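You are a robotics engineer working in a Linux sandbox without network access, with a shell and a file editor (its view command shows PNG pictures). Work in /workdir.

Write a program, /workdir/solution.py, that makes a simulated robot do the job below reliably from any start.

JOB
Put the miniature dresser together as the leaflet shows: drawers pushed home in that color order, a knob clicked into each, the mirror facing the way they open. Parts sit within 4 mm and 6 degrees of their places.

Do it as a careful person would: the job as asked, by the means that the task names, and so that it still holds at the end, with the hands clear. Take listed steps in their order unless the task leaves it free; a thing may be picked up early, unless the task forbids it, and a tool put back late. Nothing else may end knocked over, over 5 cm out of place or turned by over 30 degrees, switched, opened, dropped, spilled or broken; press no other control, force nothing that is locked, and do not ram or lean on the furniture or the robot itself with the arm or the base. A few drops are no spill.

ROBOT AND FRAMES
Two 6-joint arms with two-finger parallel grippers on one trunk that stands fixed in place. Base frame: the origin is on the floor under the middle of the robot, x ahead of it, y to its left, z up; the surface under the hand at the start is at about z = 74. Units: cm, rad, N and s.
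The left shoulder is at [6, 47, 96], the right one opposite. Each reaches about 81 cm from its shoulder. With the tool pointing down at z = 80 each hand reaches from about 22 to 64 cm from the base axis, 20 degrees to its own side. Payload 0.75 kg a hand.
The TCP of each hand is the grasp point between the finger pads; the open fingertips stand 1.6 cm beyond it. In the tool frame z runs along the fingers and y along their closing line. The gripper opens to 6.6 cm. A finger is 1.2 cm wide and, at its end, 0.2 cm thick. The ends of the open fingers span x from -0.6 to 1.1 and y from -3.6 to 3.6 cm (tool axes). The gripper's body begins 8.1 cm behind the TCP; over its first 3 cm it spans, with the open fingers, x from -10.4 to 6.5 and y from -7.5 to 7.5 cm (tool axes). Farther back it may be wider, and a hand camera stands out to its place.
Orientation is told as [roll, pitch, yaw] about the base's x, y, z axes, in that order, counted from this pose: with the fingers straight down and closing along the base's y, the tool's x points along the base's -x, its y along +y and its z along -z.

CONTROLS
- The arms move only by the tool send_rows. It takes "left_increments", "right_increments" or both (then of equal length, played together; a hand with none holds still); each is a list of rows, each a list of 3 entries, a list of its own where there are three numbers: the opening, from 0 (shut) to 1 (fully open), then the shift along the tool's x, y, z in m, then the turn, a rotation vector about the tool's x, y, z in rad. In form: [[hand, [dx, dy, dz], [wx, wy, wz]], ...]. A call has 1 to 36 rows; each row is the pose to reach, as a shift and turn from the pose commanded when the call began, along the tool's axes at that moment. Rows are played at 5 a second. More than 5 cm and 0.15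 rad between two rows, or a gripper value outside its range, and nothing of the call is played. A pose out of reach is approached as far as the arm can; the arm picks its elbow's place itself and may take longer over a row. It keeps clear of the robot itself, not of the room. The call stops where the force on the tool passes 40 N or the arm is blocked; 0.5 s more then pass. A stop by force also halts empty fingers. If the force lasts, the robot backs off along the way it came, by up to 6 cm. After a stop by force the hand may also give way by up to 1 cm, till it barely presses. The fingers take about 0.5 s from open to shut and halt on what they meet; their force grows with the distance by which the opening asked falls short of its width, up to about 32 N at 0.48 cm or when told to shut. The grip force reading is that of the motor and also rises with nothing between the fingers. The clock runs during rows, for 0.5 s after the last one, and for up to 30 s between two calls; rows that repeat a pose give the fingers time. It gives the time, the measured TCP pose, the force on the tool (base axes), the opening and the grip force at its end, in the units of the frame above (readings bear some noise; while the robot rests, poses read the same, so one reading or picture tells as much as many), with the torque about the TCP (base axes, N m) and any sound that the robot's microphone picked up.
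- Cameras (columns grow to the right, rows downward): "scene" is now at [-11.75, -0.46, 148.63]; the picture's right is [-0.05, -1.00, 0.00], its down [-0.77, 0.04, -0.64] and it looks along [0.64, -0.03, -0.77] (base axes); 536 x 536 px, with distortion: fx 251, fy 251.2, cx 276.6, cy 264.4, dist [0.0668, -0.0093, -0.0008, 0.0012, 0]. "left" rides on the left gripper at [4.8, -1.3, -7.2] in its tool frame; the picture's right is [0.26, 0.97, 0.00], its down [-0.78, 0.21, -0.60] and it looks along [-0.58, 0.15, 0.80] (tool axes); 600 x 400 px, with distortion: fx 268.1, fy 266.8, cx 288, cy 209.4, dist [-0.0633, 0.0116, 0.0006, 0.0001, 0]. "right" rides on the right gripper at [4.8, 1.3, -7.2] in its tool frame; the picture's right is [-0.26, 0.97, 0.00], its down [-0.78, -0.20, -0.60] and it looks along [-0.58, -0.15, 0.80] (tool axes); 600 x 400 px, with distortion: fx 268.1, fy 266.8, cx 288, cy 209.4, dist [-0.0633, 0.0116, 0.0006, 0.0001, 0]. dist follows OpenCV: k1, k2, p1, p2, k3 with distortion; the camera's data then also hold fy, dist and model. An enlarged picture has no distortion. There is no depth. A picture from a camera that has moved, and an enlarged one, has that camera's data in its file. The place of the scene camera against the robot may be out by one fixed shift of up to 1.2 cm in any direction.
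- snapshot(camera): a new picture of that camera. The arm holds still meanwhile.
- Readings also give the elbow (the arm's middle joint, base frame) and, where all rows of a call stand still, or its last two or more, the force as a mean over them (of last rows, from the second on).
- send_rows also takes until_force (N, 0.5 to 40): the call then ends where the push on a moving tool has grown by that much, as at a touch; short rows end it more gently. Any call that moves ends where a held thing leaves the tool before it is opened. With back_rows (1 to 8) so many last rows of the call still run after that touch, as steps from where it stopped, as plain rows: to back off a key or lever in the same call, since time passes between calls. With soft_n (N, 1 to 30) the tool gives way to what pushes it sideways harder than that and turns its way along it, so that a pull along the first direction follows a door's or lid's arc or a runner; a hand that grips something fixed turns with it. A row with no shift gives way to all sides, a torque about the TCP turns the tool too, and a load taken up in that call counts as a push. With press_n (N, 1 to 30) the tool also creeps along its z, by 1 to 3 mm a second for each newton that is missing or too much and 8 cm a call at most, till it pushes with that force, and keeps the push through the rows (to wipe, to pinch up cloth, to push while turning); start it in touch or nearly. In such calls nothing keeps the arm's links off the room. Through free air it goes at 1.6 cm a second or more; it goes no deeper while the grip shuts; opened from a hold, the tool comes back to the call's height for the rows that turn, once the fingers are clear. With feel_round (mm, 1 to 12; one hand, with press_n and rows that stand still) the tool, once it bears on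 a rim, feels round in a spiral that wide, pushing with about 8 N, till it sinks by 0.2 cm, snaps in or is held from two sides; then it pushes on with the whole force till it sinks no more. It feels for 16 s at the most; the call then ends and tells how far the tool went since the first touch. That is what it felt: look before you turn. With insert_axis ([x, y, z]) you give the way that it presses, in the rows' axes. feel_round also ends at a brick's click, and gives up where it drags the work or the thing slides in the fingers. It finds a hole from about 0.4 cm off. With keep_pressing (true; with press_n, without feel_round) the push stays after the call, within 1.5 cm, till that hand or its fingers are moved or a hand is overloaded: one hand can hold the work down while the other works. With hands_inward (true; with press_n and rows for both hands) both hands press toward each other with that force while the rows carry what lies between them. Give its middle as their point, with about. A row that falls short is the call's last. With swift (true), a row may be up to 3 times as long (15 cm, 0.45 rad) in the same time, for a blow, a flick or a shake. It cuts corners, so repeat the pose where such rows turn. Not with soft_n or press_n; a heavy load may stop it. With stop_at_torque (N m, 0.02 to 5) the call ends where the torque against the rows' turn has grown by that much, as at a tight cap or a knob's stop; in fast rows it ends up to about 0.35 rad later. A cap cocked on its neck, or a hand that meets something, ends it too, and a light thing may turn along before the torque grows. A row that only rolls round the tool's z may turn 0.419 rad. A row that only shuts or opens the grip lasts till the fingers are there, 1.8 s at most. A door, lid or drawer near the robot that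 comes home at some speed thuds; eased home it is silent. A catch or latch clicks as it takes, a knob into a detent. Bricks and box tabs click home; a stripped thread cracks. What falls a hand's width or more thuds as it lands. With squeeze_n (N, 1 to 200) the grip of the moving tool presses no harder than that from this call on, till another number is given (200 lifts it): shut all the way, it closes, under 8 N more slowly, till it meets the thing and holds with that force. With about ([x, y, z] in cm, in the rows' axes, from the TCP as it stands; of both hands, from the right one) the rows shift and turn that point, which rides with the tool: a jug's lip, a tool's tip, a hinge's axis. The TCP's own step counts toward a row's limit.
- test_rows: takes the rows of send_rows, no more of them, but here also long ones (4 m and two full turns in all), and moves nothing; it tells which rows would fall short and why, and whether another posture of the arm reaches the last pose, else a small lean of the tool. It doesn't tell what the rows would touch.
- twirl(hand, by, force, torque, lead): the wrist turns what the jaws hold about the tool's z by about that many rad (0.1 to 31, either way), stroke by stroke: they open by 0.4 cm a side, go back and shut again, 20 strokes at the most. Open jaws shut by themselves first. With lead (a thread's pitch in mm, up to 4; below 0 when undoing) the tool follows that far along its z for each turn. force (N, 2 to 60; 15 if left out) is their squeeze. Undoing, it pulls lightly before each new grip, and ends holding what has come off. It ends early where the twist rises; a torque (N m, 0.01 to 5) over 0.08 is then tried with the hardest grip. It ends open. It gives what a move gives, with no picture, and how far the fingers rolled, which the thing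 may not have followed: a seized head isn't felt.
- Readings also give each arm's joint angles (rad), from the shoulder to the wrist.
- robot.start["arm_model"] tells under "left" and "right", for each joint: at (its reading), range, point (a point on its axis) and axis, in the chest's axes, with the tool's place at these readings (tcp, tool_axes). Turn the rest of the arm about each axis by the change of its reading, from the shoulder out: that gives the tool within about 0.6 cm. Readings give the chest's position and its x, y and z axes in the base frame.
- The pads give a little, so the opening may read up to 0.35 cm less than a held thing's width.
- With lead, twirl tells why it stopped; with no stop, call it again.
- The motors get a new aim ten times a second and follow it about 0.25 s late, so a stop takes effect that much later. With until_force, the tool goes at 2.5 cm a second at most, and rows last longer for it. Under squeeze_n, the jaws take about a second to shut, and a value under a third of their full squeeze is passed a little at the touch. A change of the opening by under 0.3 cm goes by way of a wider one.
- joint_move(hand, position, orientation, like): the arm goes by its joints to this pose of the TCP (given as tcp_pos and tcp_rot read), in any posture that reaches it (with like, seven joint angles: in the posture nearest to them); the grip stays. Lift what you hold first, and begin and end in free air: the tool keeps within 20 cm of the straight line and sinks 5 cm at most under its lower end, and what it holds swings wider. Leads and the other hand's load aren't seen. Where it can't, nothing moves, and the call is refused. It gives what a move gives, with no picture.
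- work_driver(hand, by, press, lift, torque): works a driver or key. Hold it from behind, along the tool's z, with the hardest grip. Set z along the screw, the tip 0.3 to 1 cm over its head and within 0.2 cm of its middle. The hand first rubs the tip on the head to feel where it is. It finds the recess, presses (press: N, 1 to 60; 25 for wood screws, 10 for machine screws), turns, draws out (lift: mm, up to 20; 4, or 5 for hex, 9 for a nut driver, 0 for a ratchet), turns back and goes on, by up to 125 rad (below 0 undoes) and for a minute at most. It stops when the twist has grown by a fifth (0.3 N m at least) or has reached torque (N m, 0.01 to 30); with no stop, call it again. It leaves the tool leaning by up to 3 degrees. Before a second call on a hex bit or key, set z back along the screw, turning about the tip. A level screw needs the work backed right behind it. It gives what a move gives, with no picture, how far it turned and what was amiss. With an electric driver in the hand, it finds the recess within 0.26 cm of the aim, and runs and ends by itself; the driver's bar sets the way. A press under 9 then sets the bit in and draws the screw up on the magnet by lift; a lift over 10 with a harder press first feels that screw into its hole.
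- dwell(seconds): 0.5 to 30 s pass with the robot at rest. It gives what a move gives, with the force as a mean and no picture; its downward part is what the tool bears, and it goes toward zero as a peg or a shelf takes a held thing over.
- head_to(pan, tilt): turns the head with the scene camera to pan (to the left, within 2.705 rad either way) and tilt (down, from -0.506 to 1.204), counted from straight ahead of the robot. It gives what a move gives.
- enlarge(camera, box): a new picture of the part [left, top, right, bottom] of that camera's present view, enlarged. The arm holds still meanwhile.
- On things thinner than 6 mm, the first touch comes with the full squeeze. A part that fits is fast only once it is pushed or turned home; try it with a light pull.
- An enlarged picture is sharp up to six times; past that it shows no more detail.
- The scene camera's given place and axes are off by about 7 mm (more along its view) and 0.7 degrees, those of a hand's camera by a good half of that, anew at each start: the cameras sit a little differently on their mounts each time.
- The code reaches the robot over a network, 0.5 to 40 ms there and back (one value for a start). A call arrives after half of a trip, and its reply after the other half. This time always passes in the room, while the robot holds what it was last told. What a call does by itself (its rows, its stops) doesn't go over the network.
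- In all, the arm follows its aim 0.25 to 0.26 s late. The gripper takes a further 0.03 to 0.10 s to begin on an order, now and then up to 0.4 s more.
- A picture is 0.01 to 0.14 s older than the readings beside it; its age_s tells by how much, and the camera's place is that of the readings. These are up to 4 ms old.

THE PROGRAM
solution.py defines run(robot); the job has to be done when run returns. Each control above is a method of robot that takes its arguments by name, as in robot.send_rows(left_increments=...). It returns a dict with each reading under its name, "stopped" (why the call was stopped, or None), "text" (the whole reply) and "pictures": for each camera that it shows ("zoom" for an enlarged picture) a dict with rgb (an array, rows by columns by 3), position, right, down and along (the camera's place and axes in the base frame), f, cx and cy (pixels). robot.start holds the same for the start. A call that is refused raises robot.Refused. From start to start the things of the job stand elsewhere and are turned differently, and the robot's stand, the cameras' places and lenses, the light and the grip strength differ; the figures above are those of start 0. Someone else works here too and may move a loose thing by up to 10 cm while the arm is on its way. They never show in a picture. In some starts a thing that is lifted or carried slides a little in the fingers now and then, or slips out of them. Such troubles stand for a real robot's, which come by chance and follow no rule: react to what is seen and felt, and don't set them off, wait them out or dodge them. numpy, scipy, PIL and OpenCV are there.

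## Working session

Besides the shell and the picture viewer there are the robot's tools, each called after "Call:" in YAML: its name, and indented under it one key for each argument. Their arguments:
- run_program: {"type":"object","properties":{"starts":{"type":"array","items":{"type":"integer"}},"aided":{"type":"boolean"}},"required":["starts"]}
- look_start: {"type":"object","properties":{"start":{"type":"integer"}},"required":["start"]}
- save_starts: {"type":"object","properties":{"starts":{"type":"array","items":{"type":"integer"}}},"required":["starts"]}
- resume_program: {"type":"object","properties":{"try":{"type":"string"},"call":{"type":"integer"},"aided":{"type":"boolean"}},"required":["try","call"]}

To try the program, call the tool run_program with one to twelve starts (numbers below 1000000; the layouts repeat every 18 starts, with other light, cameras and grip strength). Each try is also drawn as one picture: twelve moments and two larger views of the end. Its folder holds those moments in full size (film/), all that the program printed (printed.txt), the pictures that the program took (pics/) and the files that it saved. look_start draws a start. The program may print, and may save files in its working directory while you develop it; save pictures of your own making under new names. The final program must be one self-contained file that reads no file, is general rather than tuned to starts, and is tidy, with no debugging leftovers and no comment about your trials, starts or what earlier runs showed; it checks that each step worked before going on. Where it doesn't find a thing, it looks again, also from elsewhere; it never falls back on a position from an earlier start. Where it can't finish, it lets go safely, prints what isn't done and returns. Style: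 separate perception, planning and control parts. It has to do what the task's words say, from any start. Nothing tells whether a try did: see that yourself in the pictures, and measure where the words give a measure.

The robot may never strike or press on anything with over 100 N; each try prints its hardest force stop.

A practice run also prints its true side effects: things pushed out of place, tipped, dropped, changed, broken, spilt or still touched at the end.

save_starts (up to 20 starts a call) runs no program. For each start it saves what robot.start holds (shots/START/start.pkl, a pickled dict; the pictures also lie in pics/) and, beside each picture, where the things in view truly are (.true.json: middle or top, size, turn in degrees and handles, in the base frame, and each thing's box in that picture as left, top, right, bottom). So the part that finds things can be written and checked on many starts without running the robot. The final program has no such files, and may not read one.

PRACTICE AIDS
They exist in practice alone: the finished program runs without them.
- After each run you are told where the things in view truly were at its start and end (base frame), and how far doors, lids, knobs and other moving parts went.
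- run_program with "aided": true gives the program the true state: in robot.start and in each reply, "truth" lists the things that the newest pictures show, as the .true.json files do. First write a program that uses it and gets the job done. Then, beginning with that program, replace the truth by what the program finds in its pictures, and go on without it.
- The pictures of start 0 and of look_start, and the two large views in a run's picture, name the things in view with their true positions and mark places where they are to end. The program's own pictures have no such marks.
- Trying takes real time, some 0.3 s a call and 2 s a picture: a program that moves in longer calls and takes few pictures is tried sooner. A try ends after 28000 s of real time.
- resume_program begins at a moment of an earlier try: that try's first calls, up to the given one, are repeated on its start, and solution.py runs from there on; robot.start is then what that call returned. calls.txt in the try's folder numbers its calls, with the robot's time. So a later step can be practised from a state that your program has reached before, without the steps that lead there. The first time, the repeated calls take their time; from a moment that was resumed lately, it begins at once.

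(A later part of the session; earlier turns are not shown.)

```bash
cd /workdir; cat src/d_finding.py
```

```text
# ======================================================================================
# Perception: colours, and finding the parts
# ======================================================================================

class Palette:
    """Tells how much a colour looks like a material, with the bench top as the white balance."""

    BENCH_RGB = np.array([170.0, 152.0, 105.0])
    # For each material: (log brightness, log red/green, log green/blue) from dark to bright, and the two spreads.
    TONES = {
        BENCH: ([(4.3, 0.14, 0.42), (4.9, 0.11, 0.35), (5.15, 0.10, 0.33)], (0.025, 0.04)),
        MAHOGANY: ([(2.6, 0.7, 0.4), (3.4, 0.62, 0.59), (4.0, 0.48, 0.44), (4.55, 0.38, 0.3)], (0.06, 0.11)),
        OAK: ([(3.1, 0.4, 0.72), (4.0, 0.34, 0.79), (4.8, 0.22, 0.54), (5.1, 0.19, 0.5)], (0.035, 0.07)),
        COPPER: ([(2.4, 0.36, 0.1), (2.8, 0.72, 0.32), (3.2, 0.82, 0.64), (3.5, 0.71, 0.84), (3.9, 0.62, 0.77), (4.45, 0.47, 0.53),
                  (5.2, 0.39, 0.44)], (0.05, 0.11)),
        CREAM: ([(4.2, 0.08, 0.31), (5.4, 0.03, 0.21), (5.7, 0.02, 0.16)], (0.025, 0.04)),
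        GREEN: ([(3.3, -0.26, 0.46), (4.3, -0.22, 0.42), (5.4, -0.2, 0.27)], (0.035, 0.06)),
        TEAL: ([(2.7, -0.75, 0.1), (3.8, -1.0, 0.14), (5.0, -0.82, 0.05)], (0.14, 0.06)),
        BLUE: ([(2.5, -0.2, -0.3), (3.4, -0.44, -0.39), (4.8, -0.45, -0.36)], (0.06, 0.06)),
        ROBOT: ([(2.3, 0.0, 0.07), (4.3, 0.0, 0.07)], (0.07, 0.1)),
        HOLE: ([(2.2, 0.4, 0.15), (3.9, 0.2, 0.3)], (0.5, 0.5)),
        GLASS: ([(4.3, 0.08, 0.32), (5.2, 0.0, 0.18)], (0.06, 0.1)),
        STEEL: ([(2.7, 0.05, 0.4), (5.3, 0.15, 0.4)], (0.2, 0.3)),
        UNKNOWN: ([(2.0, 0.0, 0.0), (6.0, 0.0, 0.0)], (9.0, 9.0)),
    }
    LEVELS = np.arange(2.0, 6.0, 0.05)

    def __init__(self, bench_rgb):
        self.gain = (self.BENCH_RGB / bench_rgb).astype(np.float32)
        self.table = np.zeros((len(self.TONES), len(self.LEVELS), 5), np.float32)
        for material, (knots, spreads) in self.TONES.items():
            levels, reds, greens = np.array(knots).T
            grain = 1.5 / np.exp(self.LEVELS)
            beyond = (self.LEVELS - np.clip(self.LEVELS, levels[0], levels[-1])) / 0.15
            self.table[material] = np.c_[np.interp(self.LEVELS, levels, reds), np.interp(self.LEVELS, levels, greens),
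                                         np.hypot(spreads[0], grain), np.hypot(spreads[1], grain), beyond ** 2]

    def likeness(self, colours, material, tolerance=1.0):
        logs = np.log(colours * self.gain + 8)
        level = np.clip((logs.mean(-1) - self.LEVELS[0]) / 0.05, 0, len(self.LEVELS) - 1).astype(int)
        red, green, red_spread, green_spread, beyond = np.moveaxis(self.table[material, level], -1, 0)
        miss = ((logs[..., 0] - logs[..., 1] - red) / red_spread) ** 2 + ((logs[..., 1] - logs[..., 2] - green) / green_spread) ** 2
        clipped = colours.max(-1) > 246
        miss = np.where(clipped, miss / 6, miss) + np.where(clipped & (material == CREAM), 0, beyond)
        return np.exp(-0.25 * np.maximum(miss / tolerance ** 2 - 2, 0))

    @classmethod
    def of_bench(cls, colours):
        """The palette for a set of colours of which the bench top makes up the largest part."""
        logs = np.log(colours + 8) @ np.array([[1, -1, 0], [0, 1, -1], [0.1, 0.1, 0.1]]).T
        logs, colours = (values[(logs[:, 0] > -0.05) & (logs[:, 1] > 0.1)] for values in (logs, colours))
        if len(logs) < 40:
            return None
        near = np.linalg.norm(logs[::len(logs) // 200 + 1, None] - logs, axis=2) < 0.06
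        return cls(np.median(colours[near[near.sum(1).argmax()]], 0))


def pixel_grid(low, high, step):
    return np.stack(np.meshgrid(np.arange(low[0], high[0], step), np.arange(low[1], high[1], step)), -1).astype(float)


def stitch(pictures):
    """One wide picture from enlarged pictures of the same camera."""
    f = pictures[0]["f"]
    corners = np.array([(np.array([(0, 0), p["rgb"].shape[1::-1]]) - (p["cx"], p["cy"])) * f / p["f"] for p in pictures])
    low, high = np.ceil([corners[:, 0, 0].min(), corners[:, 0, 1].max()]), np.floor([corners[:, 1, 0].max(), corners[:, 1, 1].min()])
    width, height = (high - low).astype(int)
    nearest = np.abs(np.arange(width)[:, None] + low[0] - corners[:, :, 0].mean(1)).argmin(1)
    rgb = np.zeros((height, width, 3), np.uint8)
    for k, p in enumerate(pictures):
        scale = p["f"] / f
        warp = np.c_[np.eye(2) * scale, (low + 0.5) * scale + (p["cx"] - 0.5, p["cy"] - 0.5)]
        tile = cv2.warpAffine(np.asarray(p["rgb"]), warp, (width, height), flags=cv2.INTER_CUBIC | cv2.WARP_INVERSE_MAP, borderMode=cv2.BORDER_REPLICATE)
        rgb[:, nearest == k] = tile[:, nearest == k]
    return {"rgb": rgb, "f": f, "cx": -low[0], "cy": -low[1]}


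def resting(shape, up, yaw, spot, level=TABLE):
    """The pose of a shape that rests with its own direction `up` upward and its middle over the spot."""
    rotation = turn(Z * yaw) @ frame(up, X if abs(up[0]) < 0.5 else Y)[:3, :3].T
    middle = rotation @ shape.centre
    return pose(rotation, (spot[0] - middle[0], spot[1] - middle[1], level - (shape.hull @ rotation[2]).min()))


def holder_places(holder):
    return [holder.world @ shift(x, y, HOLDER_HEIGHT) for x, y in HOLDER_HOLES]


def sliding(node, shifts, yaw, slack=0.02):
    """The freedom of a thing that rests on the bench."""
    return Freedom(node, (shifts, shifts, slack), (5 * slack, 5 * slack, yaw))


def coverage(view, body, scenery):
    """How well the colours suit a body's visible faces, and what share of the body is in sight."""
    pixels, depths = view.project(apply(body.world, body.shape.hull))
    if depths.min() < 1:
        pixels = np.array([(0, 0), view.size])
    low, high = pixels.min(0), pixels.max(0)
    grid = pixel_grid(low, high, max(1.0, math.sqrt(np.prod(high - low) / 500))).reshape(-1, 2)
    eye, rays = view.camera.world[:3, 3], view.rays(grid)
    distance, owner, material, _ = cast(eye, rays, [body])
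    whole = (owner == 0).sum()
    shown = np.flatnonzero((owner == 0) & view.inside(grid))
    shown = shown[cast(eye, rays[shown], [other for other in scenery if other is not body])[0] > distance[shown] - 0.05]
    if len(shown) < 8:
        return 0.0, 0.0
    colours = view.sample(grid[shown, None])[:, 0]
    return float(np.average(view.palette.likeness(colours, material[shown], 1.4), weights=lit(colours))), len(shown) / whole


def quality(fit, body):
    """From 0 to 1: how well edges and colours bear a fitted body out, in the views that show enough of it."""
    scores, weights = [], []
    for view in fit.views:
        (edges, strokes), (colours, shown) = fit.match(body, view), coverage(view, body, fit.scenery)
        if strokes > 2.5 and shown > 0.12:
            scores.append(edges * (0.45 + 0.55 * colours))
            weights.append(strokes * shown)
    return float(np.average(scores, weights=weights)) if scores else None


class Search:
    """Looks in one view for parts whose place is not known, among the things that are."""

    FAIR, SURE = 0.62, 0.72

    def __init__(self, view, scenery):
        self.view, self.scenery = view, scenery

    def seeds(self, shape, count, near=None, reach=None):
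        """Pixels with much of a shape's colour that no known thing accounts for, on the bench or near a point."""
        view, stride = self.view, 3
        grid = pixel_grid((0, 0), view.size // stride, 1) * stride + (stride - 1) / 2
        evidence = np.max([view.material_map(stride, paint) for paint in shape.paints], 0)
        evidence = evidence * (1 - view.material_map(stride, BENCH) * (view.small(stride).max(2) < 246))
        spots = view.on_level(grid.reshape(-1, 2), TABLE + min(shape.radius / 2, 7))
        allowed = (spots[:, 0] > 14) & (spots[:, 0] < 70) & (np.abs(spots[:, 1]) < 62)
        if near is not None:
            allowed &= np.linalg.norm(spots[:, :2] - near[:2], axis=1) < reach + shape.radius
        evidence = evidence * (allowed.reshape(evidence.shape) & (evidence > 0.2))
        ids, eye = np.flatnonzero(evidence), view.camera.world[:3, 3]
        expected = cast(eye, view.rays(grid.reshape(-1, 2)[ids]), self.scenery)[2]
        suits = view.palette.likeness(view.small(stride).reshape(-1, 3)[ids], expected, 1.4)
        evidence.flat[ids] *= np.where(np.isin(expected, (UNKNOWN, BENCH)), 1, 1 - suits)
        if not evidence.any():
            return
        size = shape.radius * view.f / np.median(np.linalg.norm(spots[evidence.ravel() > 0] - eye, axis=1)) / stride
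        density = cv2.GaussianBlur(evidence, (0, 0), 0.45 * size)
        if shape.radius < 3:
            density -= cv2.GaussianBlur(evidence, (0, 0), 1.6 * size)
        for _ in range(count):
            row, column = np.unravel_index(density.argmax(), density.shape)
            if density[row, column] < 0.04:
                return
            yield grid[row, column]
            cv2.circle(density, (int(column), int(row)), int(0.9 * size) + 1, 0, -1)

    def levels(self, shape, seed):
        """The heights that a shape seen at this pixel may rest on."""
        eye = self.view.camera.world[:3, 3]
        rays = self.view.rays(seed + pixel_grid((-1, -1), (2, 2), 1).reshape(-1, 2) * 0.4 * shape.radius * self.view.f / (eye[2] - TABLE))
        distance, owner, material, normal = cast(eye, rays, self.scenery)
        heights = np.round(eye[2] + rays[:, 2] * distance, 1)[(normal[:, 2] > 0.95) & ~np.isin(material, (ROBOT, UNKNOWN, BENCH))]
        return sorted({TABLE, *(height for height in heights if (np.abs(heights - height) < 0.2).sum() > 4)})

    def poses(self, shape, seed, stances):
        """Every resting pose that puts the shape's middle on this pixel, and a knob's places in the holder."""
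        for (up, period), level in itertools.product(stances, self.levels(shape, seed)):
            height = apply(resting(shape, up, 0, (0, 0), level), shape.centre)[2]
            spot = self.view.on_level(seed, height)[0]
            for yaw in range(0, max(period, 1), 15 if shape.radius > 3 else 30):
                yield resting(shape, up, math.radians(yaw), spot, level)
        for holder in (body for body in self.scenery if shape is KNOB and body.shape is HOLDER):
            for place in holder_places(holder):
                if norm(self.view.on_level(seed, place[2, 3] + 1)[0] - place[:3, 3]) < 2.5:
                    yield place

    def plausible(self, part):
        """A factor for a fitted pose: lower where it overlaps another thing, higher in a hole of the holder."""
        others = [body for body in self.scenery if body.shape.pieces[0].material != ROBOT]
        for holder in (body for body in others if part.shape is KNOB and body.shape is HOLDER):
            if part.world[2, 2] > 0.9 and min(norm(place[:3, 3] - part.world[:3, 3]) for place in holder_places(holder)) < 0.3:
                return 1.1
        depth = Obstacles(others).distance(apply(part.world, np.vstack([part.shape.hull, part.shape.centre]))).min()
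        return 1.0 if depth > -0.3 else 0.8

    def best(self, part, poses, riders=(), fits=6, extra=()):
        """Sweep the view from each pose, fit the likeliest ones, leave the part at the best and give its quality."""
        view, bodies, trials = self.view, [part, *riders], []
        scenery = self.scenery + bodies
        for candidate in poses:
            part.put(candidate)
            size = part.shape.radius * view.f / norm(part.middle - view.camera.world[:3, 3])
            outlines = [o for o in (Outline(view, body, scenery, 70) for body in bodies) if len(o.edge) > 3]
            for score, step in sweep(outlines, 0.6 * size + 4, int(np.clip(size / 20, 1, 4)), 2) if outlines else ():
                pixel = view.project(part.middle)[0] + step
                trials.append((score, shift(*(view.on_level(pixel, part.middle[2])[0] - part.middle)) @ candidate, size))
        best = (0.0, part.world)
        for _, candidate, size in sorted(trials, key=lambda trial: -trial[0])[:fits]:
            part.put(candidate)
            reach = int(np.clip(size / 7, 4, 18))
            fit = Fit([view], bodies, [sliding(part, 0.12 * part.shape.radius, 9), *extra], scenery).run((reach, max(4, reach // 2)))
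            score = np.mean([quality(fit, body) or 0.0 for body in bodies]) * self.plausible(part)
            best = max(best, (score, part.world), key=lambda entry: entry[0])
            fit.set(0 * fit.values)
        part.put(best[1])
        return best[0]

    def find(self, part, near=None, reach=None, unusual=False, tries=4):
        """Put the part where the view shows it best; the quality of that, or 0 if it is not to be seen."""
        shape, best = part.shape, (0.0, part.world)
        stances = shape.stances if unusual else shape.stances[:shape.usual]
        for seed in self.seeds(shape, tries, near, reach):
            score = self.best(part, self.poses(shape, seed, stances), fits=5 + len(stances))
            best = max(best, (score, part.world), key=lambda entry: entry[0])
            if score > self.SURE:
                break
        part.put(best[1])
        return best[0]


class Scene:
    """What is known of the things on the bench. Only the things listed in `known` have a place."""

    CELLS = np.stack(np.meshgrid(np.arange(12.5, 68), np.arange(-59.5, 60), indexing="ij"), -1)

    def __init__(self):
        self.bench, self.sill, self.rack, self.holder, self.carcass, self.top, self.mirror = (
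            Frame(shift(z=TABLE), None, shape) for shape in (WORKTOP, SILL, RACK, HOLDER, CARCASS, TOP, MIRROR))
        self.shelves = [Frame(np.eye(4), None, SHELF) for _ in GROOVES]
        self.drawers = [Frame(np.eye(4), None, shape) for shape in DRAWERS]
        self.knobs = [Frame(np.eye(4), None, KNOB) for _ in DRAWERS]
        self.parts = [*self.drawers, self.carcass, self.top, self.holder, *self.shelves, self.mirror, *self.knobs]
        self.known = [self.bench]
        self.bare = np.zeros(self.CELLS.shape[:2], bool)

    def loose(self):
        """The known things that neither a hand nor the carcass holds."""
        return [part for part in self.parts if part in self.known and part.parent is None]

    def family(self, part):
        return [body for body in self.known if body.under(part)]

    def anchors(self):
        return [body for body in self.known if body not in (self.bench, self.sill)]

    def forget(self, part):
        """The part is not where it was thought to be. What was fitted into it is kept with it."""
        part.attach(None)
        self.known = [body for body in self.known if not body.under(part)]

    def remember(self, part):
        self.known += [body for body in self.parts if body.under(part) and body not in self.known]

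    def find_rack(self, view, robot):
        """The rack with the shelves and the mirror in it; it also gives a first measure of the camera's place."""
        upright = spin(Z, -np.pi / 2)
        riders = [self.mirror, *self.shelves]
        for rider, x in zip(riders, RACK_SLOTS):
            rider.parent = self.rack
            rider.local = shift(x, 0, 0.25) @ upright if rider is self.mirror else shift(x, 0, 0.2 + DEPTH / 2) @ upright @ spin(X, -np.pi / 2)
        search = Search(view, self.known + robot)
        for yaws, seed in itertools.product(((0,), range(0, 360, 15)), list(search.seeds(RACK, 5))):
            poses = [resting(RACK, Z, math.radians(yaw), view.on_level(seed, TABLE + 3)[0]) for yaw in yaws]
            if search.best(self.rack, poses, riders, 4, [Freedom(view.camera, 1, 0.7)]) > Search.FAIR:
                self.known += [self.rack, *riders, self.sill]
                self.adjust(view, robot, (14, 7))
                return True
        return False

    def adjust(self, view, robot, reaches=()):
        """Fit the scene camera's place and all resting things together."""
        bodies = self.anchors()
        freedoms = [Freedom(view.camera, 1, 0.7)] + [sliding(body, 1, 2) for body in bodies if body.parent is None]
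        Fit([view], bodies, freedoms, self.known + robot).run(reaches).polish()
        self.sill.put(shift(self.rack.middle[0] + SILL_BEHIND_RACK, self.rack.middle[1], TABLE))

    def check(self, view, robot):
        """Follow the loose parts that have shifted a little, and forget those that the view shows to be gone."""
        for part in self.loose():
            scenery, bodies = self.known + robot, self.family(part)
            if coverage(view, part, [body for body in scenery if not body.under(part)])[1] < 0.3:
                continue
            fit = Fit([view], bodies, [sliding(part, 0.3, 2, 0.03)], scenery).solve()
            score = quality(fit, part)
            if score is None or score < Search.FAIR - 0.1:
                fit.set(0 * fit.values)
                if score is not None:
                    self.forget(part)

    def search(self, view, robot, parts=None, unusual=False):
        """Look for the missing parts; those in front first, as they hide the others."""
        for needed in (Search.SURE, Search.FAIR):
            hopeless = set()
            for part in parts or self.parts:
                if part not in self.known and part.parent is None and part.shape not in hopeless:
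                    before = part.world
                    if Search(view, self.known + robot).find(part, unusual=unusual) > needed:
                        self.remember(part)
                    else:
                        part.put(before)
                        hopeless.add(part.shape)

    def map_bench(self, view, robot):
        """Note where bare bench is to be seen, and where it bears a part that can be taken away."""
        points = np.insert(self.CELLS, 2, TABLE, -1).reshape(-1, 3)
        pixels, eye = view.project(points)[0], view.camera.world[:3, 3]
        shown = view.inside(pixels) & (cast(eye, unit(points - eye), self.known + robot)[2] == BENCH)
        bare = view.palette.likeness(view.sample(pixels[:, None])[:, 0], BENCH, 2.5) > 0.4
        covered = Obstacles([part for part in self.loose() if part is not self.holder]).distance(points + 0.5 * Z) < 2.5
        self.bare |= ((shown & bare) | covered).reshape(self.bare.shape)

    def room_at(self, points):
        """How far these points are, in plan, from anything that is not known to be bare bench."""
        room = cv2.distanceTransform(np.pad(self.bare, 1).astype(np.uint8), cv2.DIST_L2, 5) - 0.5
        cells = np.clip(np.rint(points[..., :2] - self.CELLS[0, 0]).astype(int) + 1, 0, np.array(room.shape) - 1)
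        return room[cells[..., 0], cells[..., 1]]
```

```bash
cd /workdir; cat src/e_planning.py
```

```text
# ======================================================================================
# Planning: free space, grips and moves
# ======================================================================================

CLUTTER_HEIGHT = 7.5
BACK_OFF = 4.5
CHASSIS = Frame(np.eye(4), None, Shape("chassis", [block((-20, 11.5), (-70, 70), (40, 83), ROBOT)]))
MOUNT_TIPS = np.array([(-10.6, y, z) for y in (-2.6, 2.6) for z in (-16, -10)] + [(0, y, -11.2) for y in (-7.7, 7.7)])


def hand_balls(width):
    """The hand as balls (x, y, z, radius) in the tool frame; the fingers are points along their edges."""
    sections = np.vstack([(1.65, -0.35, 1.0, 0.0, 0.25), FINGER_SECTIONS[1:]])[::-1]
    balls = []
    for z in (1.65, 0.8, 0.0, -1.0, -2.0, -3.2, -4.6, -6.2):
        low, high, inner, outer = (np.interp(z, sections[:, 0], sections[:, k]) for k in range(1, 5))
        balls += [(x, side * (width / 2 + y), z, 0) for side in (-1, 1)
                  for x, y in ((low, inner), (high, inner), (low, outer), (high, outer), ((low + high) / 2, outer))]
    balls += [(0, y, -10, 2.3) for y in (-6, -4, 4, 6)] + [(x, y, -10, 2.3) for x in (-1.5, 1.5) for y in (-2, 0, 2)]
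    balls += [(0, 0, z, 4.2) for z in (-13.5, -17, -20)]
    balls += [(x, y, z, 2.5) for x, z in ((-5.5, -12.5), (-8.6, -11.8), (-8.6, -14.2), (4.7, -9)) for y in (-1.2, 1.2)]
    return np.array(balls, float)


def arm_balls(model, postures, carried):
    """Centres (..., n, 3) and radii of the balls that ride on the tool, followed by those of the forearm."""
    elbow, wrist, tool, _ = model.links(postures)
    riding = np.einsum("...ij,nj->...ni", tool[..., :3, :3], carried[:, :3]) + tool[..., None, :3, 3]
    forearm = elbow[..., None, :] + np.linspace(0, 0.87, 8)[:, None] * (wrist - elbow)[..., None, :]
    return np.concatenate([riding, forearm], -2), np.r_[carried[:, 3], np.full(8, 4.0)]


def skin(bodies, spacing=2.4):
    """Points all over the boxes of some bodies."""
    points = []
    for body in bodies:
        for low, high in body.shape.boxes:
            counts = np.ceil((high - low) / spacing).astype(int) + 1
            grid = np.stack(np.meshgrid(*(np.linspace(a, b, n) for a, b, n in zip(low, high, counts))), -1).reshape(-1, 3)
            points.append(apply(body.world, grid[((grid == low) | (grid == high)).any(1)]))
    points = np.vstack(points)
    return points[np.unique(np.rint(points / (0.3 * spacing)), axis=0, return_index=True)[1]]


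def strain(model, postures):
    """A cost that is near 0 for easy postures, rises toward the joints' limits and is infinite beyond them."""
    margin = np.minimum(postures - JOINT_LOW, JOINT_HIGH - postures)
    elbow, wrist, tool, _ = model.links(postures)
    tips = np.einsum("...ij,nj->...ni", tool[..., :3, :3], MOUNT_TIPS) + (tool[..., :3, 3] - wrist)[..., None, :]
    back = unit(elbow - wrist)[..., None, :]
    apart = np.linalg.norm(tips - back * np.maximum((tips * back).sum(-1, keepdims=True), 0), axis=-1).min(-1)
    cost = 2 * np.exp(-np.maximum(margin, 0) / (0.1, 0.1, 0.2, 0.1, 0.15, 0.1)).sum(-1) + np.exp(-np.maximum(apart - 4, 0))
    return np.where((margin > 0).all(-1) & (apart > 4), cost, np.inf)


class Space:
    """The room that one arm has among some bodies and the other arm, with a finger opening and perhaps a load."""

    def __init__(self, model, bodies, width, other=None, load=None):
        self.model, self.other = model, other
        self.obstacles = Obstacles([*bodies, CHASSIS])
        self.carried = hand_balls(width)
        if load is not None:
            self.carried = np.vstack([self.carried, np.insert(load, 3, 0, 1)])

    def clearance(self, postures):
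        centres, radii = arm_balls(self.model, postures, self.carried)
        nearest = (self.obstacles.distance(centres) - radii).min(-1)
        if self.other is not None:
            for centre, radius in zip(*self.other):
                if np.linalg.norm(np.clip(centre, centres.min((0, 1)), centres.max((0, 1))) - centre) < 14:
                    nearest = np.minimum(nearest, (np.linalg.norm(centres - centre, axis=-1) - radii).min(-1) - radius - 1)
        return nearest

    def dense(self, corners, step=3.0, turn_step=0.115):
        """Postures along straight joint moves through the corners, near enough together to be rows."""
        path = [corners[0]]
        for start, end in zip(corners, corners[1:]):
            shares = np.linspace(0, 1, 25)
            tools = self.model.tool(start + shares[:, None] * (end - start))
            cosines = (np.einsum("nij,nij->n", tools[1:, :3, :3], tools[:-1, :3, :3]) - 1) / 2
            lengths = np.maximum(np.linalg.norm(np.diff(tools[:, :3, 3], axis=0), axis=1) / step, np.arccos(np.clip(cosines, -1, 1)) / turn_step)
            lengths = np.r_[0, np.cumsum(np.maximum(lengths, np.abs(end - start).max() / 24 / 0.2) + 1e-6)]
            marks = np.linspace(0, lengths[-1], math.ceil(lengths[-1]) + 1)[1:]
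            path += list(start + np.interp(marks, lengths, shares)[:, None] * (end - start))

    def free(self, path, ends, margin):
        """Whether a path keeps the margin, and stays above low clutter, except as it leaves and nears its ends."""
        if not np.isfinite(strain(self.model, path[1:])).all():
            return False
        tools = self.model.tool(path)
        away = [np.linalg.norm(tools[:, :3, 3] - tools[k, :3, 3], axis=1) for k in (0, -1)]
        aside = np.min([np.linalg.norm(tools[:, :2, 3] - tools[k, :2, 3], axis=1) for k in (0, -1)], 0)
        lowest = (tools[:, 2, :3] @ self.carried[:, :3].T - self.carried[:, 3]).min(1) + tools[:, 2, 3]
        if ((lowest < TABLE + CLUTTER_HEIGHT) & (aside > 4)).any():
            return False
        needed = np.minimum(margin, np.minimum(*(end - 0.2 + 0.15 * distance for end, distance in zip(ends, away))))
        return all((self.clearance(path[k::3]) >= needed[k::3]).all() for k in range(min(3, len(path))))

    def raised(self, posture):
        """Postures above and behind this one."""
        tool = self.model.tool(posture)
        inward = unit((self.model.shoulder - tool[:3, 3]) * (1, 1, 0))
        steps = [Z * 5, Z * 10, Z * 16, -tool[:3, 2] * 6, -tool[:3, 2] * 12, Z * 10 + inward * 4, Z * 18 + inward * 8, Z * 26 + inward * 12]
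        postures, reached = self.model.solve(np.array([shift(*step) @ tool for step in steps]))
        return [q for q in postures[reached] if np.abs(q - posture).max() < 1.2]

    def route(self, start, goal):
        """A free path of postures from start to goal, or None."""
        ends = self.clearance(np.array([start, goal]))
        options = [[q for q in (start, a, b, goal) if q is not None]
                   for a in [None, *self.raised(start)] for b in [None, *self.raised(goal)]]
        random = np.random.default_rng(0)
        for corners in [options[k] for k in random.integers(len(options), size=160)]:
            middle = (corners[1] + corners[-2]) / 2 + random.normal((0, -0.3, 0, 0, 0, 0), (0.3, 0.25, 0.3, 0.4, 0.4, 0.4))
            options.append(corners[:len(corners) // 2] + [middle] + corners[len(corners) // 2:])
        options.sort(key=lambda corners: np.linalg.norm(np.diff(corners, axis=0) * (1, 1, 1, 0.4, 0.5, 0.3), axis=1).sum() + 0.15 * len(corners))
        for margin in (2.5, 1.3):
            for corners in options:
                path = self.dense(corners)
                if self.free(path, ends, margin):
                    return path
        return None

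    def straight(self, tools):
        """The postures for a row of tool poses, or None if the arm cannot run through them."""
        postures, reached = self.model.solve(np.array(tools))
        smooth = len(tools) < 2 or np.abs(np.diff(postures, axis=0)).max() < 0.6
        return postures if reached.all() and smooth and np.isfinite(strain(self.model, postures)).all() else None


class Grip:
    """A way to hold a part: the tool's pose in the part's frame, the width held and the opening to come with."""

    def __init__(self, tool, width, opening, cost):
        self.tool, self.width, self.opening, self.cost = tool, width, opening, cost


def pinches(spots, closing, approach, tilts, width, opening, depth=0.7, view=0.4, cost=0.0):
    """Grips at these spots, leaning about the closing line. `view` is the cost of having the camera on the lower side."""
    grips = []
    for spot, tilt, side in itertools.product(spots, np.radians(tilts), (-1, 1)):
        along = turn(closing * tilt) @ approach
        tool = frame(along, np.cross(side * closing, along))
        tool[:3, 3] = spot - tool[:3, :3] @ (PINCH[0], 0, PINCH[2] - depth)
        lower = np.sign(round(tool[:3, 0] @ approach, 3))
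        grips.append(Grip(tool, width, opening, cost + 0.8 * tilt ** 2 + 0.5 * (abs(view) + view * lower)))
    return grips


def edge_pinches(spots, closing, approach, tilts, width, opening):
    """Grips in which the fingertips reach as far as the spots, along the approach, and no farther."""
    return [grip for tilt in tilts for grip in pinches(np.array(spots) - approach * 0.5 * abs(math.sin(math.radians(tilt))),
                                                       closing, approach, [tilt], width, opening, 0.0)]


def rim_grips():
    """Grips on the front rim of the fitted top."""
    return edge_pinches([(x, FRONT - 0.02, CROWN + PLATE / 2) for x in (-3, -2, 2, 3)], Z, Y, range(-50, 51, 10), PLATE, 2.2)


def grips_of(shape):
    """All the ways in which a part of this shape may be held, but for its symmetry."""
    some, many = range(-45, 46, 15), range(-70, 71, 10)
    if shape is SHELF:
        return pinches([(0, 1.3 - DEPTH / 2, 0)], Z, Y, range(-40, 41, 10), 0.5, 2.2)
    if shape is KNOB:
        return pinches([(0, 0, 1.15)], X, -Z, many, 1.7, 3.4, 0.5, -0.6)
    if shape is TOP:
        return edge_pinches([(0, BOSS_Y, PLATE + 0.4)], Y, -Z, range(-60, 61, 10), 2.3, 4.2)
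    if shape is MIRROR:
        return pinches([(0, 0, 6.6)], Y, -Z, many, 0.75, 2.6) + pinches([(0, 0, 4.63)], X, -Z, many, 5.8, 6.6, 0.3, cost=2)
    if shape in (CARCASS, TOPPED):
        walls = (-5.86, 5.86)
        return (pinches([(x, FRONT + 1.5, z) for x in walls for z in BAYS[1:3]], X, Y, some, 0.88, 3.0, view=0)
                + pinches([(x, 0, CROWN - 1.5) for x in walls], X, -Z, some, 0.88, 3.0, view=0)
                + pinches([(0, BACK + 0.25, CROWN - 1.5)], Y, -Z, some, 0.5, 2.6, view=0))
    return edge_pinches([(0, 0.6, 0)], Z, Y, range(-30, 31, 10), 4.0, 5.8)


def twins_of(shape):
    """The turns that leave a shape as it is."""
    if shape is SHELF:
        return np.array([np.eye(4)] + [spin(axis, np.pi) for axis in (X, Y, Z)])
    if shape is KNOB:
        return np.array([spin(Z, angle) for angle in np.arange(16) * np.pi / 8])
    return np.eye(4)[None]


class Place:
    """A pose for a part. It gets there, and away, by a vertical stroke of this length."""

    def __init__(self, world, stroke, cost=0.0):
        self.world, self.stroke, self.cost = world, stroke, cost


class Seat:
    """Where a part is to sit in another, reached from above. `depth` is the way from the first touch to there."""

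    DEPTHS = {SHELF: BACK - FRONT, TOP: 0.77, KNOB: PEG, MIRROR: TAB, **dict.fromkeys(DRAWERS, BACK - FRONT)}

    def __init__(self, base, world, shape):
        self.frame, self.shape, self.depth, self.base = Frame(inverse(base.world) @ world, base), shape, self.DEPTHS[shape], base
        while self.base.parent is not None:
            self.base = self.base.parent
        out = np.rint(world[2, :3])
        self.tip = frame(out, X, out * (shape.hull @ out).min())
        self.lever = {KNOB: 0.0, MIRROR: 1.5}.get(shape, 5.5)

    def pose(self, height, x=0.0, y=0.0, yaw=0.0, tilt=0.0):
        """The part's pose with its tip this high over the seat; x runs along the part's width."""
        return self.frame.world @ self.tip @ shift(x, y, height) @ spin(Z, yaw) @ spin(Y, tilt) @ inverse(self.tip)

    def offset(self, part):
        """Shift and turn of a part's tip from its seated pose."""
        return difference(inverse(self.frame.world @ self.tip) @ part.world @ self.tip, np.eye(4))

    def corner_first(self):
        """A shelf's way into its grooves: one corner leads, and a slight wiggle makes each corner find its groove."""
        tilt, wiggle = math.radians(2.5), math.radians(1.5)
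        steps = [(h, -0.17) for h in np.linspace(0.45, 0, 16)] + [(h, 0.17) for h in np.linspace(-0.05, -0.6, 18)]
        return ([(self.depth + 0.6, -0.17, 0, 0, tilt)]
                + [(self.depth + h, x, 0, wiggle if k % 4 < 2 else -wiggle, tilt) for k, (h, x) in enumerate(steps)]
                + [(self.depth - h,) for h in (0.7, 1.0, 1.4)])


class Move:
    """One pick and place. The poses are those twins of the part's poses that the grip refers to."""

    def __init__(self, arm, grip, start, place, end, last):
        self.arm, self.grip, self.start, self.place, self.end, self.last = arm, grip, start, place, end, last


class MovePlanner:
    """Chooses arm and grip for bringing a part to one of some places, by way of other places if need be."""

    REGRIP = 4.0
    HEAVY = (CARCASS, TOPPED)

    def __init__(self, scene, arms, part, grips=None):
        self.part, self.arms, self.twins = part, arms, twins_of(part.shape)
        self.family = scene.family(part) or [part]
        self.others = [body for body in scene.known if body not in self.family]
        own = Obstacles(self.family)
        self.grips = []
        for grip in grips or grips_of(part.shape):
            balls = hand_balls(grip.opening)
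            if (own.distance(apply(part.world @ grip.tool, balls[:, :3])) - balls[:, 3]).min() > 0.05:
                self.grips.append(grip)
        self.tools = np.array([grip.tool for grip in self.grips])

    def postures(self, place):
        """Postures at the grip, backed off and lifted: (arm, grip, twin, 3, 6)."""
        tools = (place.world @ self.twins)[None] @ self.tools[:, None]
        stages = np.stack([tools, tools @ shift(z=-BACK_OFF), shift(z=place.stroke) @ tools], -3)
        return np.array([arm.model.solve(stages)[0] for arm in self.arms])

    def reach_costs(self, place):
        postures = self.postures(place)
        costs = np.array([strain(arm.model, q).max(-1) for arm, q in zip(self.arms, postures)])
        costs[np.ptp(postures, axis=-2).max(-1) > 1.0] = np.inf
        if self.part.shape in self.HEAVY:
            tools, middle = place.world @ self.tools, apply(place.world, (0, 0.8, 12))
            lever = np.abs((np.cross(middle - tools[:, :3, 3], Z) * tools[:, :3, 1]).sum(1))
            costs += np.where(lever < 7, 0.02 * lever ** 2, np.inf)[:, None]
        return costs

    def room_costs(self, place, costs):
        """The reach costs, with those of tight or blocked grips raised."""
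        postures = self.postures(place)
        for a, arm in enumerate(self.arms):
            for opening in {grip.opening for grip in self.grips}:
                chosen = np.isfinite(costs[a]) & np.array([grip.opening == opening for grip in self.grips])[:, None]
                if chosen.any():
                    room = Space(arm.model, self.others, opening).clearance(postures[a][chosen].reshape(-1, 6)).reshape(-1, 3).min(1)
                    costs[a][chosen] += np.where(room > 0.08, 1.5 * np.exp(-np.maximum(room, 0) / 0.5), np.inf)
        return costs

    def ease(self, places):
        """What it costs to bring the part to each of these places, if nothing is in the way there."""
        start = Place(self.part.world, 3.0)
        here = self.room_costs(start, self.reach_costs(start)).min(-1)
        costs = [self.reach_costs(place).min(-1) + [grip.cost for grip in self.grips] for place in places]
        return [min((here + there).min(), there.min() + self.REGRIP) for there in costs]

    def moves(self, goals, stops=(), lift=3.0):
        """The first moves of the best plans, best first."""
        places = [Place(self.part.world, lift), *goals, *stops]
        full = np.array([self.reach_costs(place) for place in places])
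        extra = np.array([place.cost for place in places])
        grip_costs = np.tile([grip.cost for grip in self.grips], len(self.arms))
        is_goal, checked = np.array([place in goals for place in places]), set()
        while True:
            table = full.min(-1).reshape(len(places), -1)
            remaining, rounds = np.where(is_goal, extra, np.inf), []
            for _ in range(3 if stops else 1):
                arrival = table + remaining[:, None]
                arrival[0] = np.inf
                totals = table + arrival.min(0) + grip_costs
                rounds.append((totals.argmin(1), arrival.argmin(0)))
                remaining = np.where(is_goal, extra, totals.min(1) + self.REGRIP + extra)
            if not np.isfinite(remaining[0]):
                return
            chain = [0]
            for best_grip, best_place in reversed(rounds):
                if not is_goal[chain[-1]]:
                    chain.append(best_place[best_grip[chain[-1]]])
            if set(chain) <= checked:
                a, g = divmod(rounds[-1][0][0], len(self.grips))
                start, end = (places[k].world @ self.twins[full[k, a, g].argmin()] for k in chain[:2])
                yield Move(self.arms[a], self.grips[g], start, places[chain[1]], end, bool(is_goal[chain[1]]))
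                full[chain[1], a, g] = np.inf
            for k in set(chain) - checked:
                full[k] = self.room_costs(places[k], full[k])
                checked.add(k)


def swing(space, hull, grip, start, end):
    """Tool poses that carry the carcass low over the bench between two resting poses, never face down; or None."""
    random = np.random.default_rng(0)
    whole = turn_vector(end[:3, :3] @ start[:3, :3].T)
    turns = [whole] + [whole - 2 * np.pi * unit(whole)] * (norm(whole) > 2.2)
    first, final = (apply(matrix, CARCASS.centre)[:2] for matrix in (start, end))
    plans = [(0.3 * height + 0.1 * norm(aside) + abs(share - 0.5), vector, height, (first + final) / 2 + aside, share)
             for vector in turns for height in (2.0, 4.0, 7.0, 11.0)
             for aside, share in [(np.zeros(2), 0.5), *zip(random.normal(0, 6, (40, 2)), random.choice([0, 0.15, 0.35, 0.5, 0.65, 0.85, 1], 40))]]
    for _, vector, height, via, share in sorted(plans, key=lambda plan: plan[0]):
        keys = np.array([(*first, 0, 0), (*first, 0, height), (*via, share, height), (*final, 1, height), (*final, 1, 2.0)])
        poses = []
        for a, b in zip(keys, keys[1:]):
            count = math.ceil(max(norm(b[:2] - a[:2]) / 1.6, abs(b[3] - a[3]) / 1.0, abs(b[2] - a[2]) * norm(vector) / 0.08))
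            for x, y, done, lifted in np.linspace(a, b, count + 1)[1:]:
                rotation = turn(vector * done) @ start[:3, :3]
                middle = rotation @ CARCASS.centre
                poses.append(pose(rotation, (x - middle[0], y - middle[1], TABLE + lifted - (hull @ rotation[2]).min())))
        poses = np.array(poses)
        postures = space.straight(poses @ grip.tool)
        if postures is not None and (poses[:, 2, 1] < max(0.06, start[2, 1] + 0.01)).all():
            needed = np.minimum(1.2, space.clearance(postures[:1])[0] - 0.3 + 0.2 * np.arange(len(poses)))
            if all((space.clearance(postures[k::4]) > needed[k::4]).all() for k in range(min(4, len(poses)))):
                return poses
    return None


def tip_up(space, hull, grip, start, end):
    """Poses that raise the lying dresser by its top while its feet stay on the bench and slide to their place; or None."""
    whole, poses, shares = turn_vector(end[:3, :3] @ start[:3, :3].T), [start], np.linspace(0, 1, 41)[1:]
    for share in shares:
        rotation, foot = turn(whole * share) @ start[:3, :3], hull[(hull @ poses[-1][2, :3]).argmin()]
        position = apply(poses[-1], foot) - rotation @ foot
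        poses.append(pose(rotation, (*position[:2], TABLE - (hull @ rotation[2]).min())))
    slide = end[:3, 3] - poses[-1][:3, 3]
    poses = np.array([shift(*slide * np.interp(share, (0.1, 0.3, 0.62), (0, 0.25, 1))) @ matrix for share, matrix in zip(shares, poses[1:])])
    postures = space.straight(poses @ grip.tool)
    return poses if postures is not None and space.clearance(postures).min() > 0.8 else None


def viewpoints(space, mount, target, distances=(16, 21, 27)):
    """Free postures from which the hand's camera sees a point in the upper half of its picture, easiest first."""
    tools = []
    aim = turn(X * -0.25)
    for distance, rise, bearing, roll in itertools.product(distances, (45, 62, 80), range(0, 360, 30), range(0, 360, 45)):
        rise, bearing, roll = np.radians([rise, bearing, roll])
        sight = -np.array([math.cos(rise) * math.cos(bearing), math.cos(rise) * math.sin(bearing), math.sin(rise)])
        tools.append(frame(sight, np.cross(sight, Z), target - distance * sight) @ spin(Z, roll) @ pose(aim) @ inverse(mount))
    postures = space.model.solve(np.array(tools))[0]
    costs = strain(space.model, postures) + 0.1 * np.abs(postures[:, [3, 5]]).sum(1)
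    order = np.argsort(costs)[:min(240, np.isfinite(costs).sum())]
    return postures[order][space.clearance(postures[order]) > 3.0] if len(order) else postures[:0]


class Site:
    """The strip of bench where the dresser is built. It faces the robot there, or lies with its feet toward it."""

    LENGTH, WIDTH = 26.0, 14.0

    def __init__(self, x, y):
        self.start = np.array([x, y], float)

    def lying(self, shape):
        return resting(shape, shape.stances[1][0], -np.pi / 2, self.start + (CARCASS.centre[2], 0))

    def standing(self, along, yaw=0.0):
        return resting(CARCASS, Z, yaw - np.pi / 2, self.start + (along, 0))

    def distance(self, points):
        outside = np.abs(points[..., :2] - self.start - (self.LENGTH / 2, 0)) - (self.LENGTH / 2, self.WIDTH / 2)
        return np.linalg.norm(np.maximum(outside, 0), axis=-1)

    def blockers(self, scene):
        """The loose parts that have to make way."""
        return [part for part in scene.loose() if (part in scene.drawers or part in scene.knobs)
                and self.distance(skin([part], 1.0)).min() < 1.8]

    @classmethod
    def choose(cls, scene, arms):
        """The site that the arms reach best and that takes the least clearing."""
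        fixtures = skin([body for body in (scene.rack, scene.holder, scene.top) if body in scene.known])
        planners = [MovePlanner(scene, arms, Frame(np.eye(4), None, shape)) for shape in (SHELF, DRAWERS[0])]
        best = (np.inf, None)
        for x, y in itertools.product(np.arange(19.0, 33), np.arange(-14.0, 18)):
            site = cls(x, y)
            near_end = np.c_[np.full(5, x), y + np.linspace(-7, 7, 5)]
            if site.distance(fixtures).min() < 1.8 or x + cls.LENGTH > scene.sill.world[0, 3] - 1 or scene.room_at(near_end).min() < 2.5:
                continue
            lying = site.lying(CARCASS)
            far_seats = (Place(lying @ SHELF_SEATS[-1], 10), Place(lying @ DRAWER_SEATS[0], 10))
            cost = 2.0 * len(site.blockers(scene))
            for planner, side, seat in zip(planners, (1, 0), far_seats):
                cost += min(9, (planner.reach_costs(seat)[side].min(-1) + [grip.cost for grip in planner.grips]).min())
            best = min(best, (cost, site), key=lambda entry: entry[0])
        return best[1]


def free_places(scene, part, site=None, count=60):
    """Places on the bare bench, and off the site if one is given, where a part can rest in its usual stance."""
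    shape, random = part.shape, np.random.default_rng(0)
    others = Obstacles([body for body in scene.known if not body.under(part) and body is not scene.bench])
    points, places = apply(inverse(part.world), skin([part])), []
    for x, y in scene.CELLS[::2, ::2][scene.room_at(scene.CELLS[::2, ::2]) > 2.5]:
        for yaw in random.uniform(-np.pi, np.pi) + np.arange(4) * np.pi / 2:
            world = resting(shape, shape.stances[0][0], yaw, (x, y))
            there = apply(world, points)
            if (site is None or site.distance(there).min() > 2.5) and scene.room_at(there).min() > 1.4:
                room = others.distance(there).min()
                if room > 2:
                    places.append(Place(world, 3.0, 3 * math.exp(-room / 2.5) + 0.03 * norm(world[:3, 3] - part.middle)))
    return sorted(places, key=lambda place: place.cost)[:count]
```

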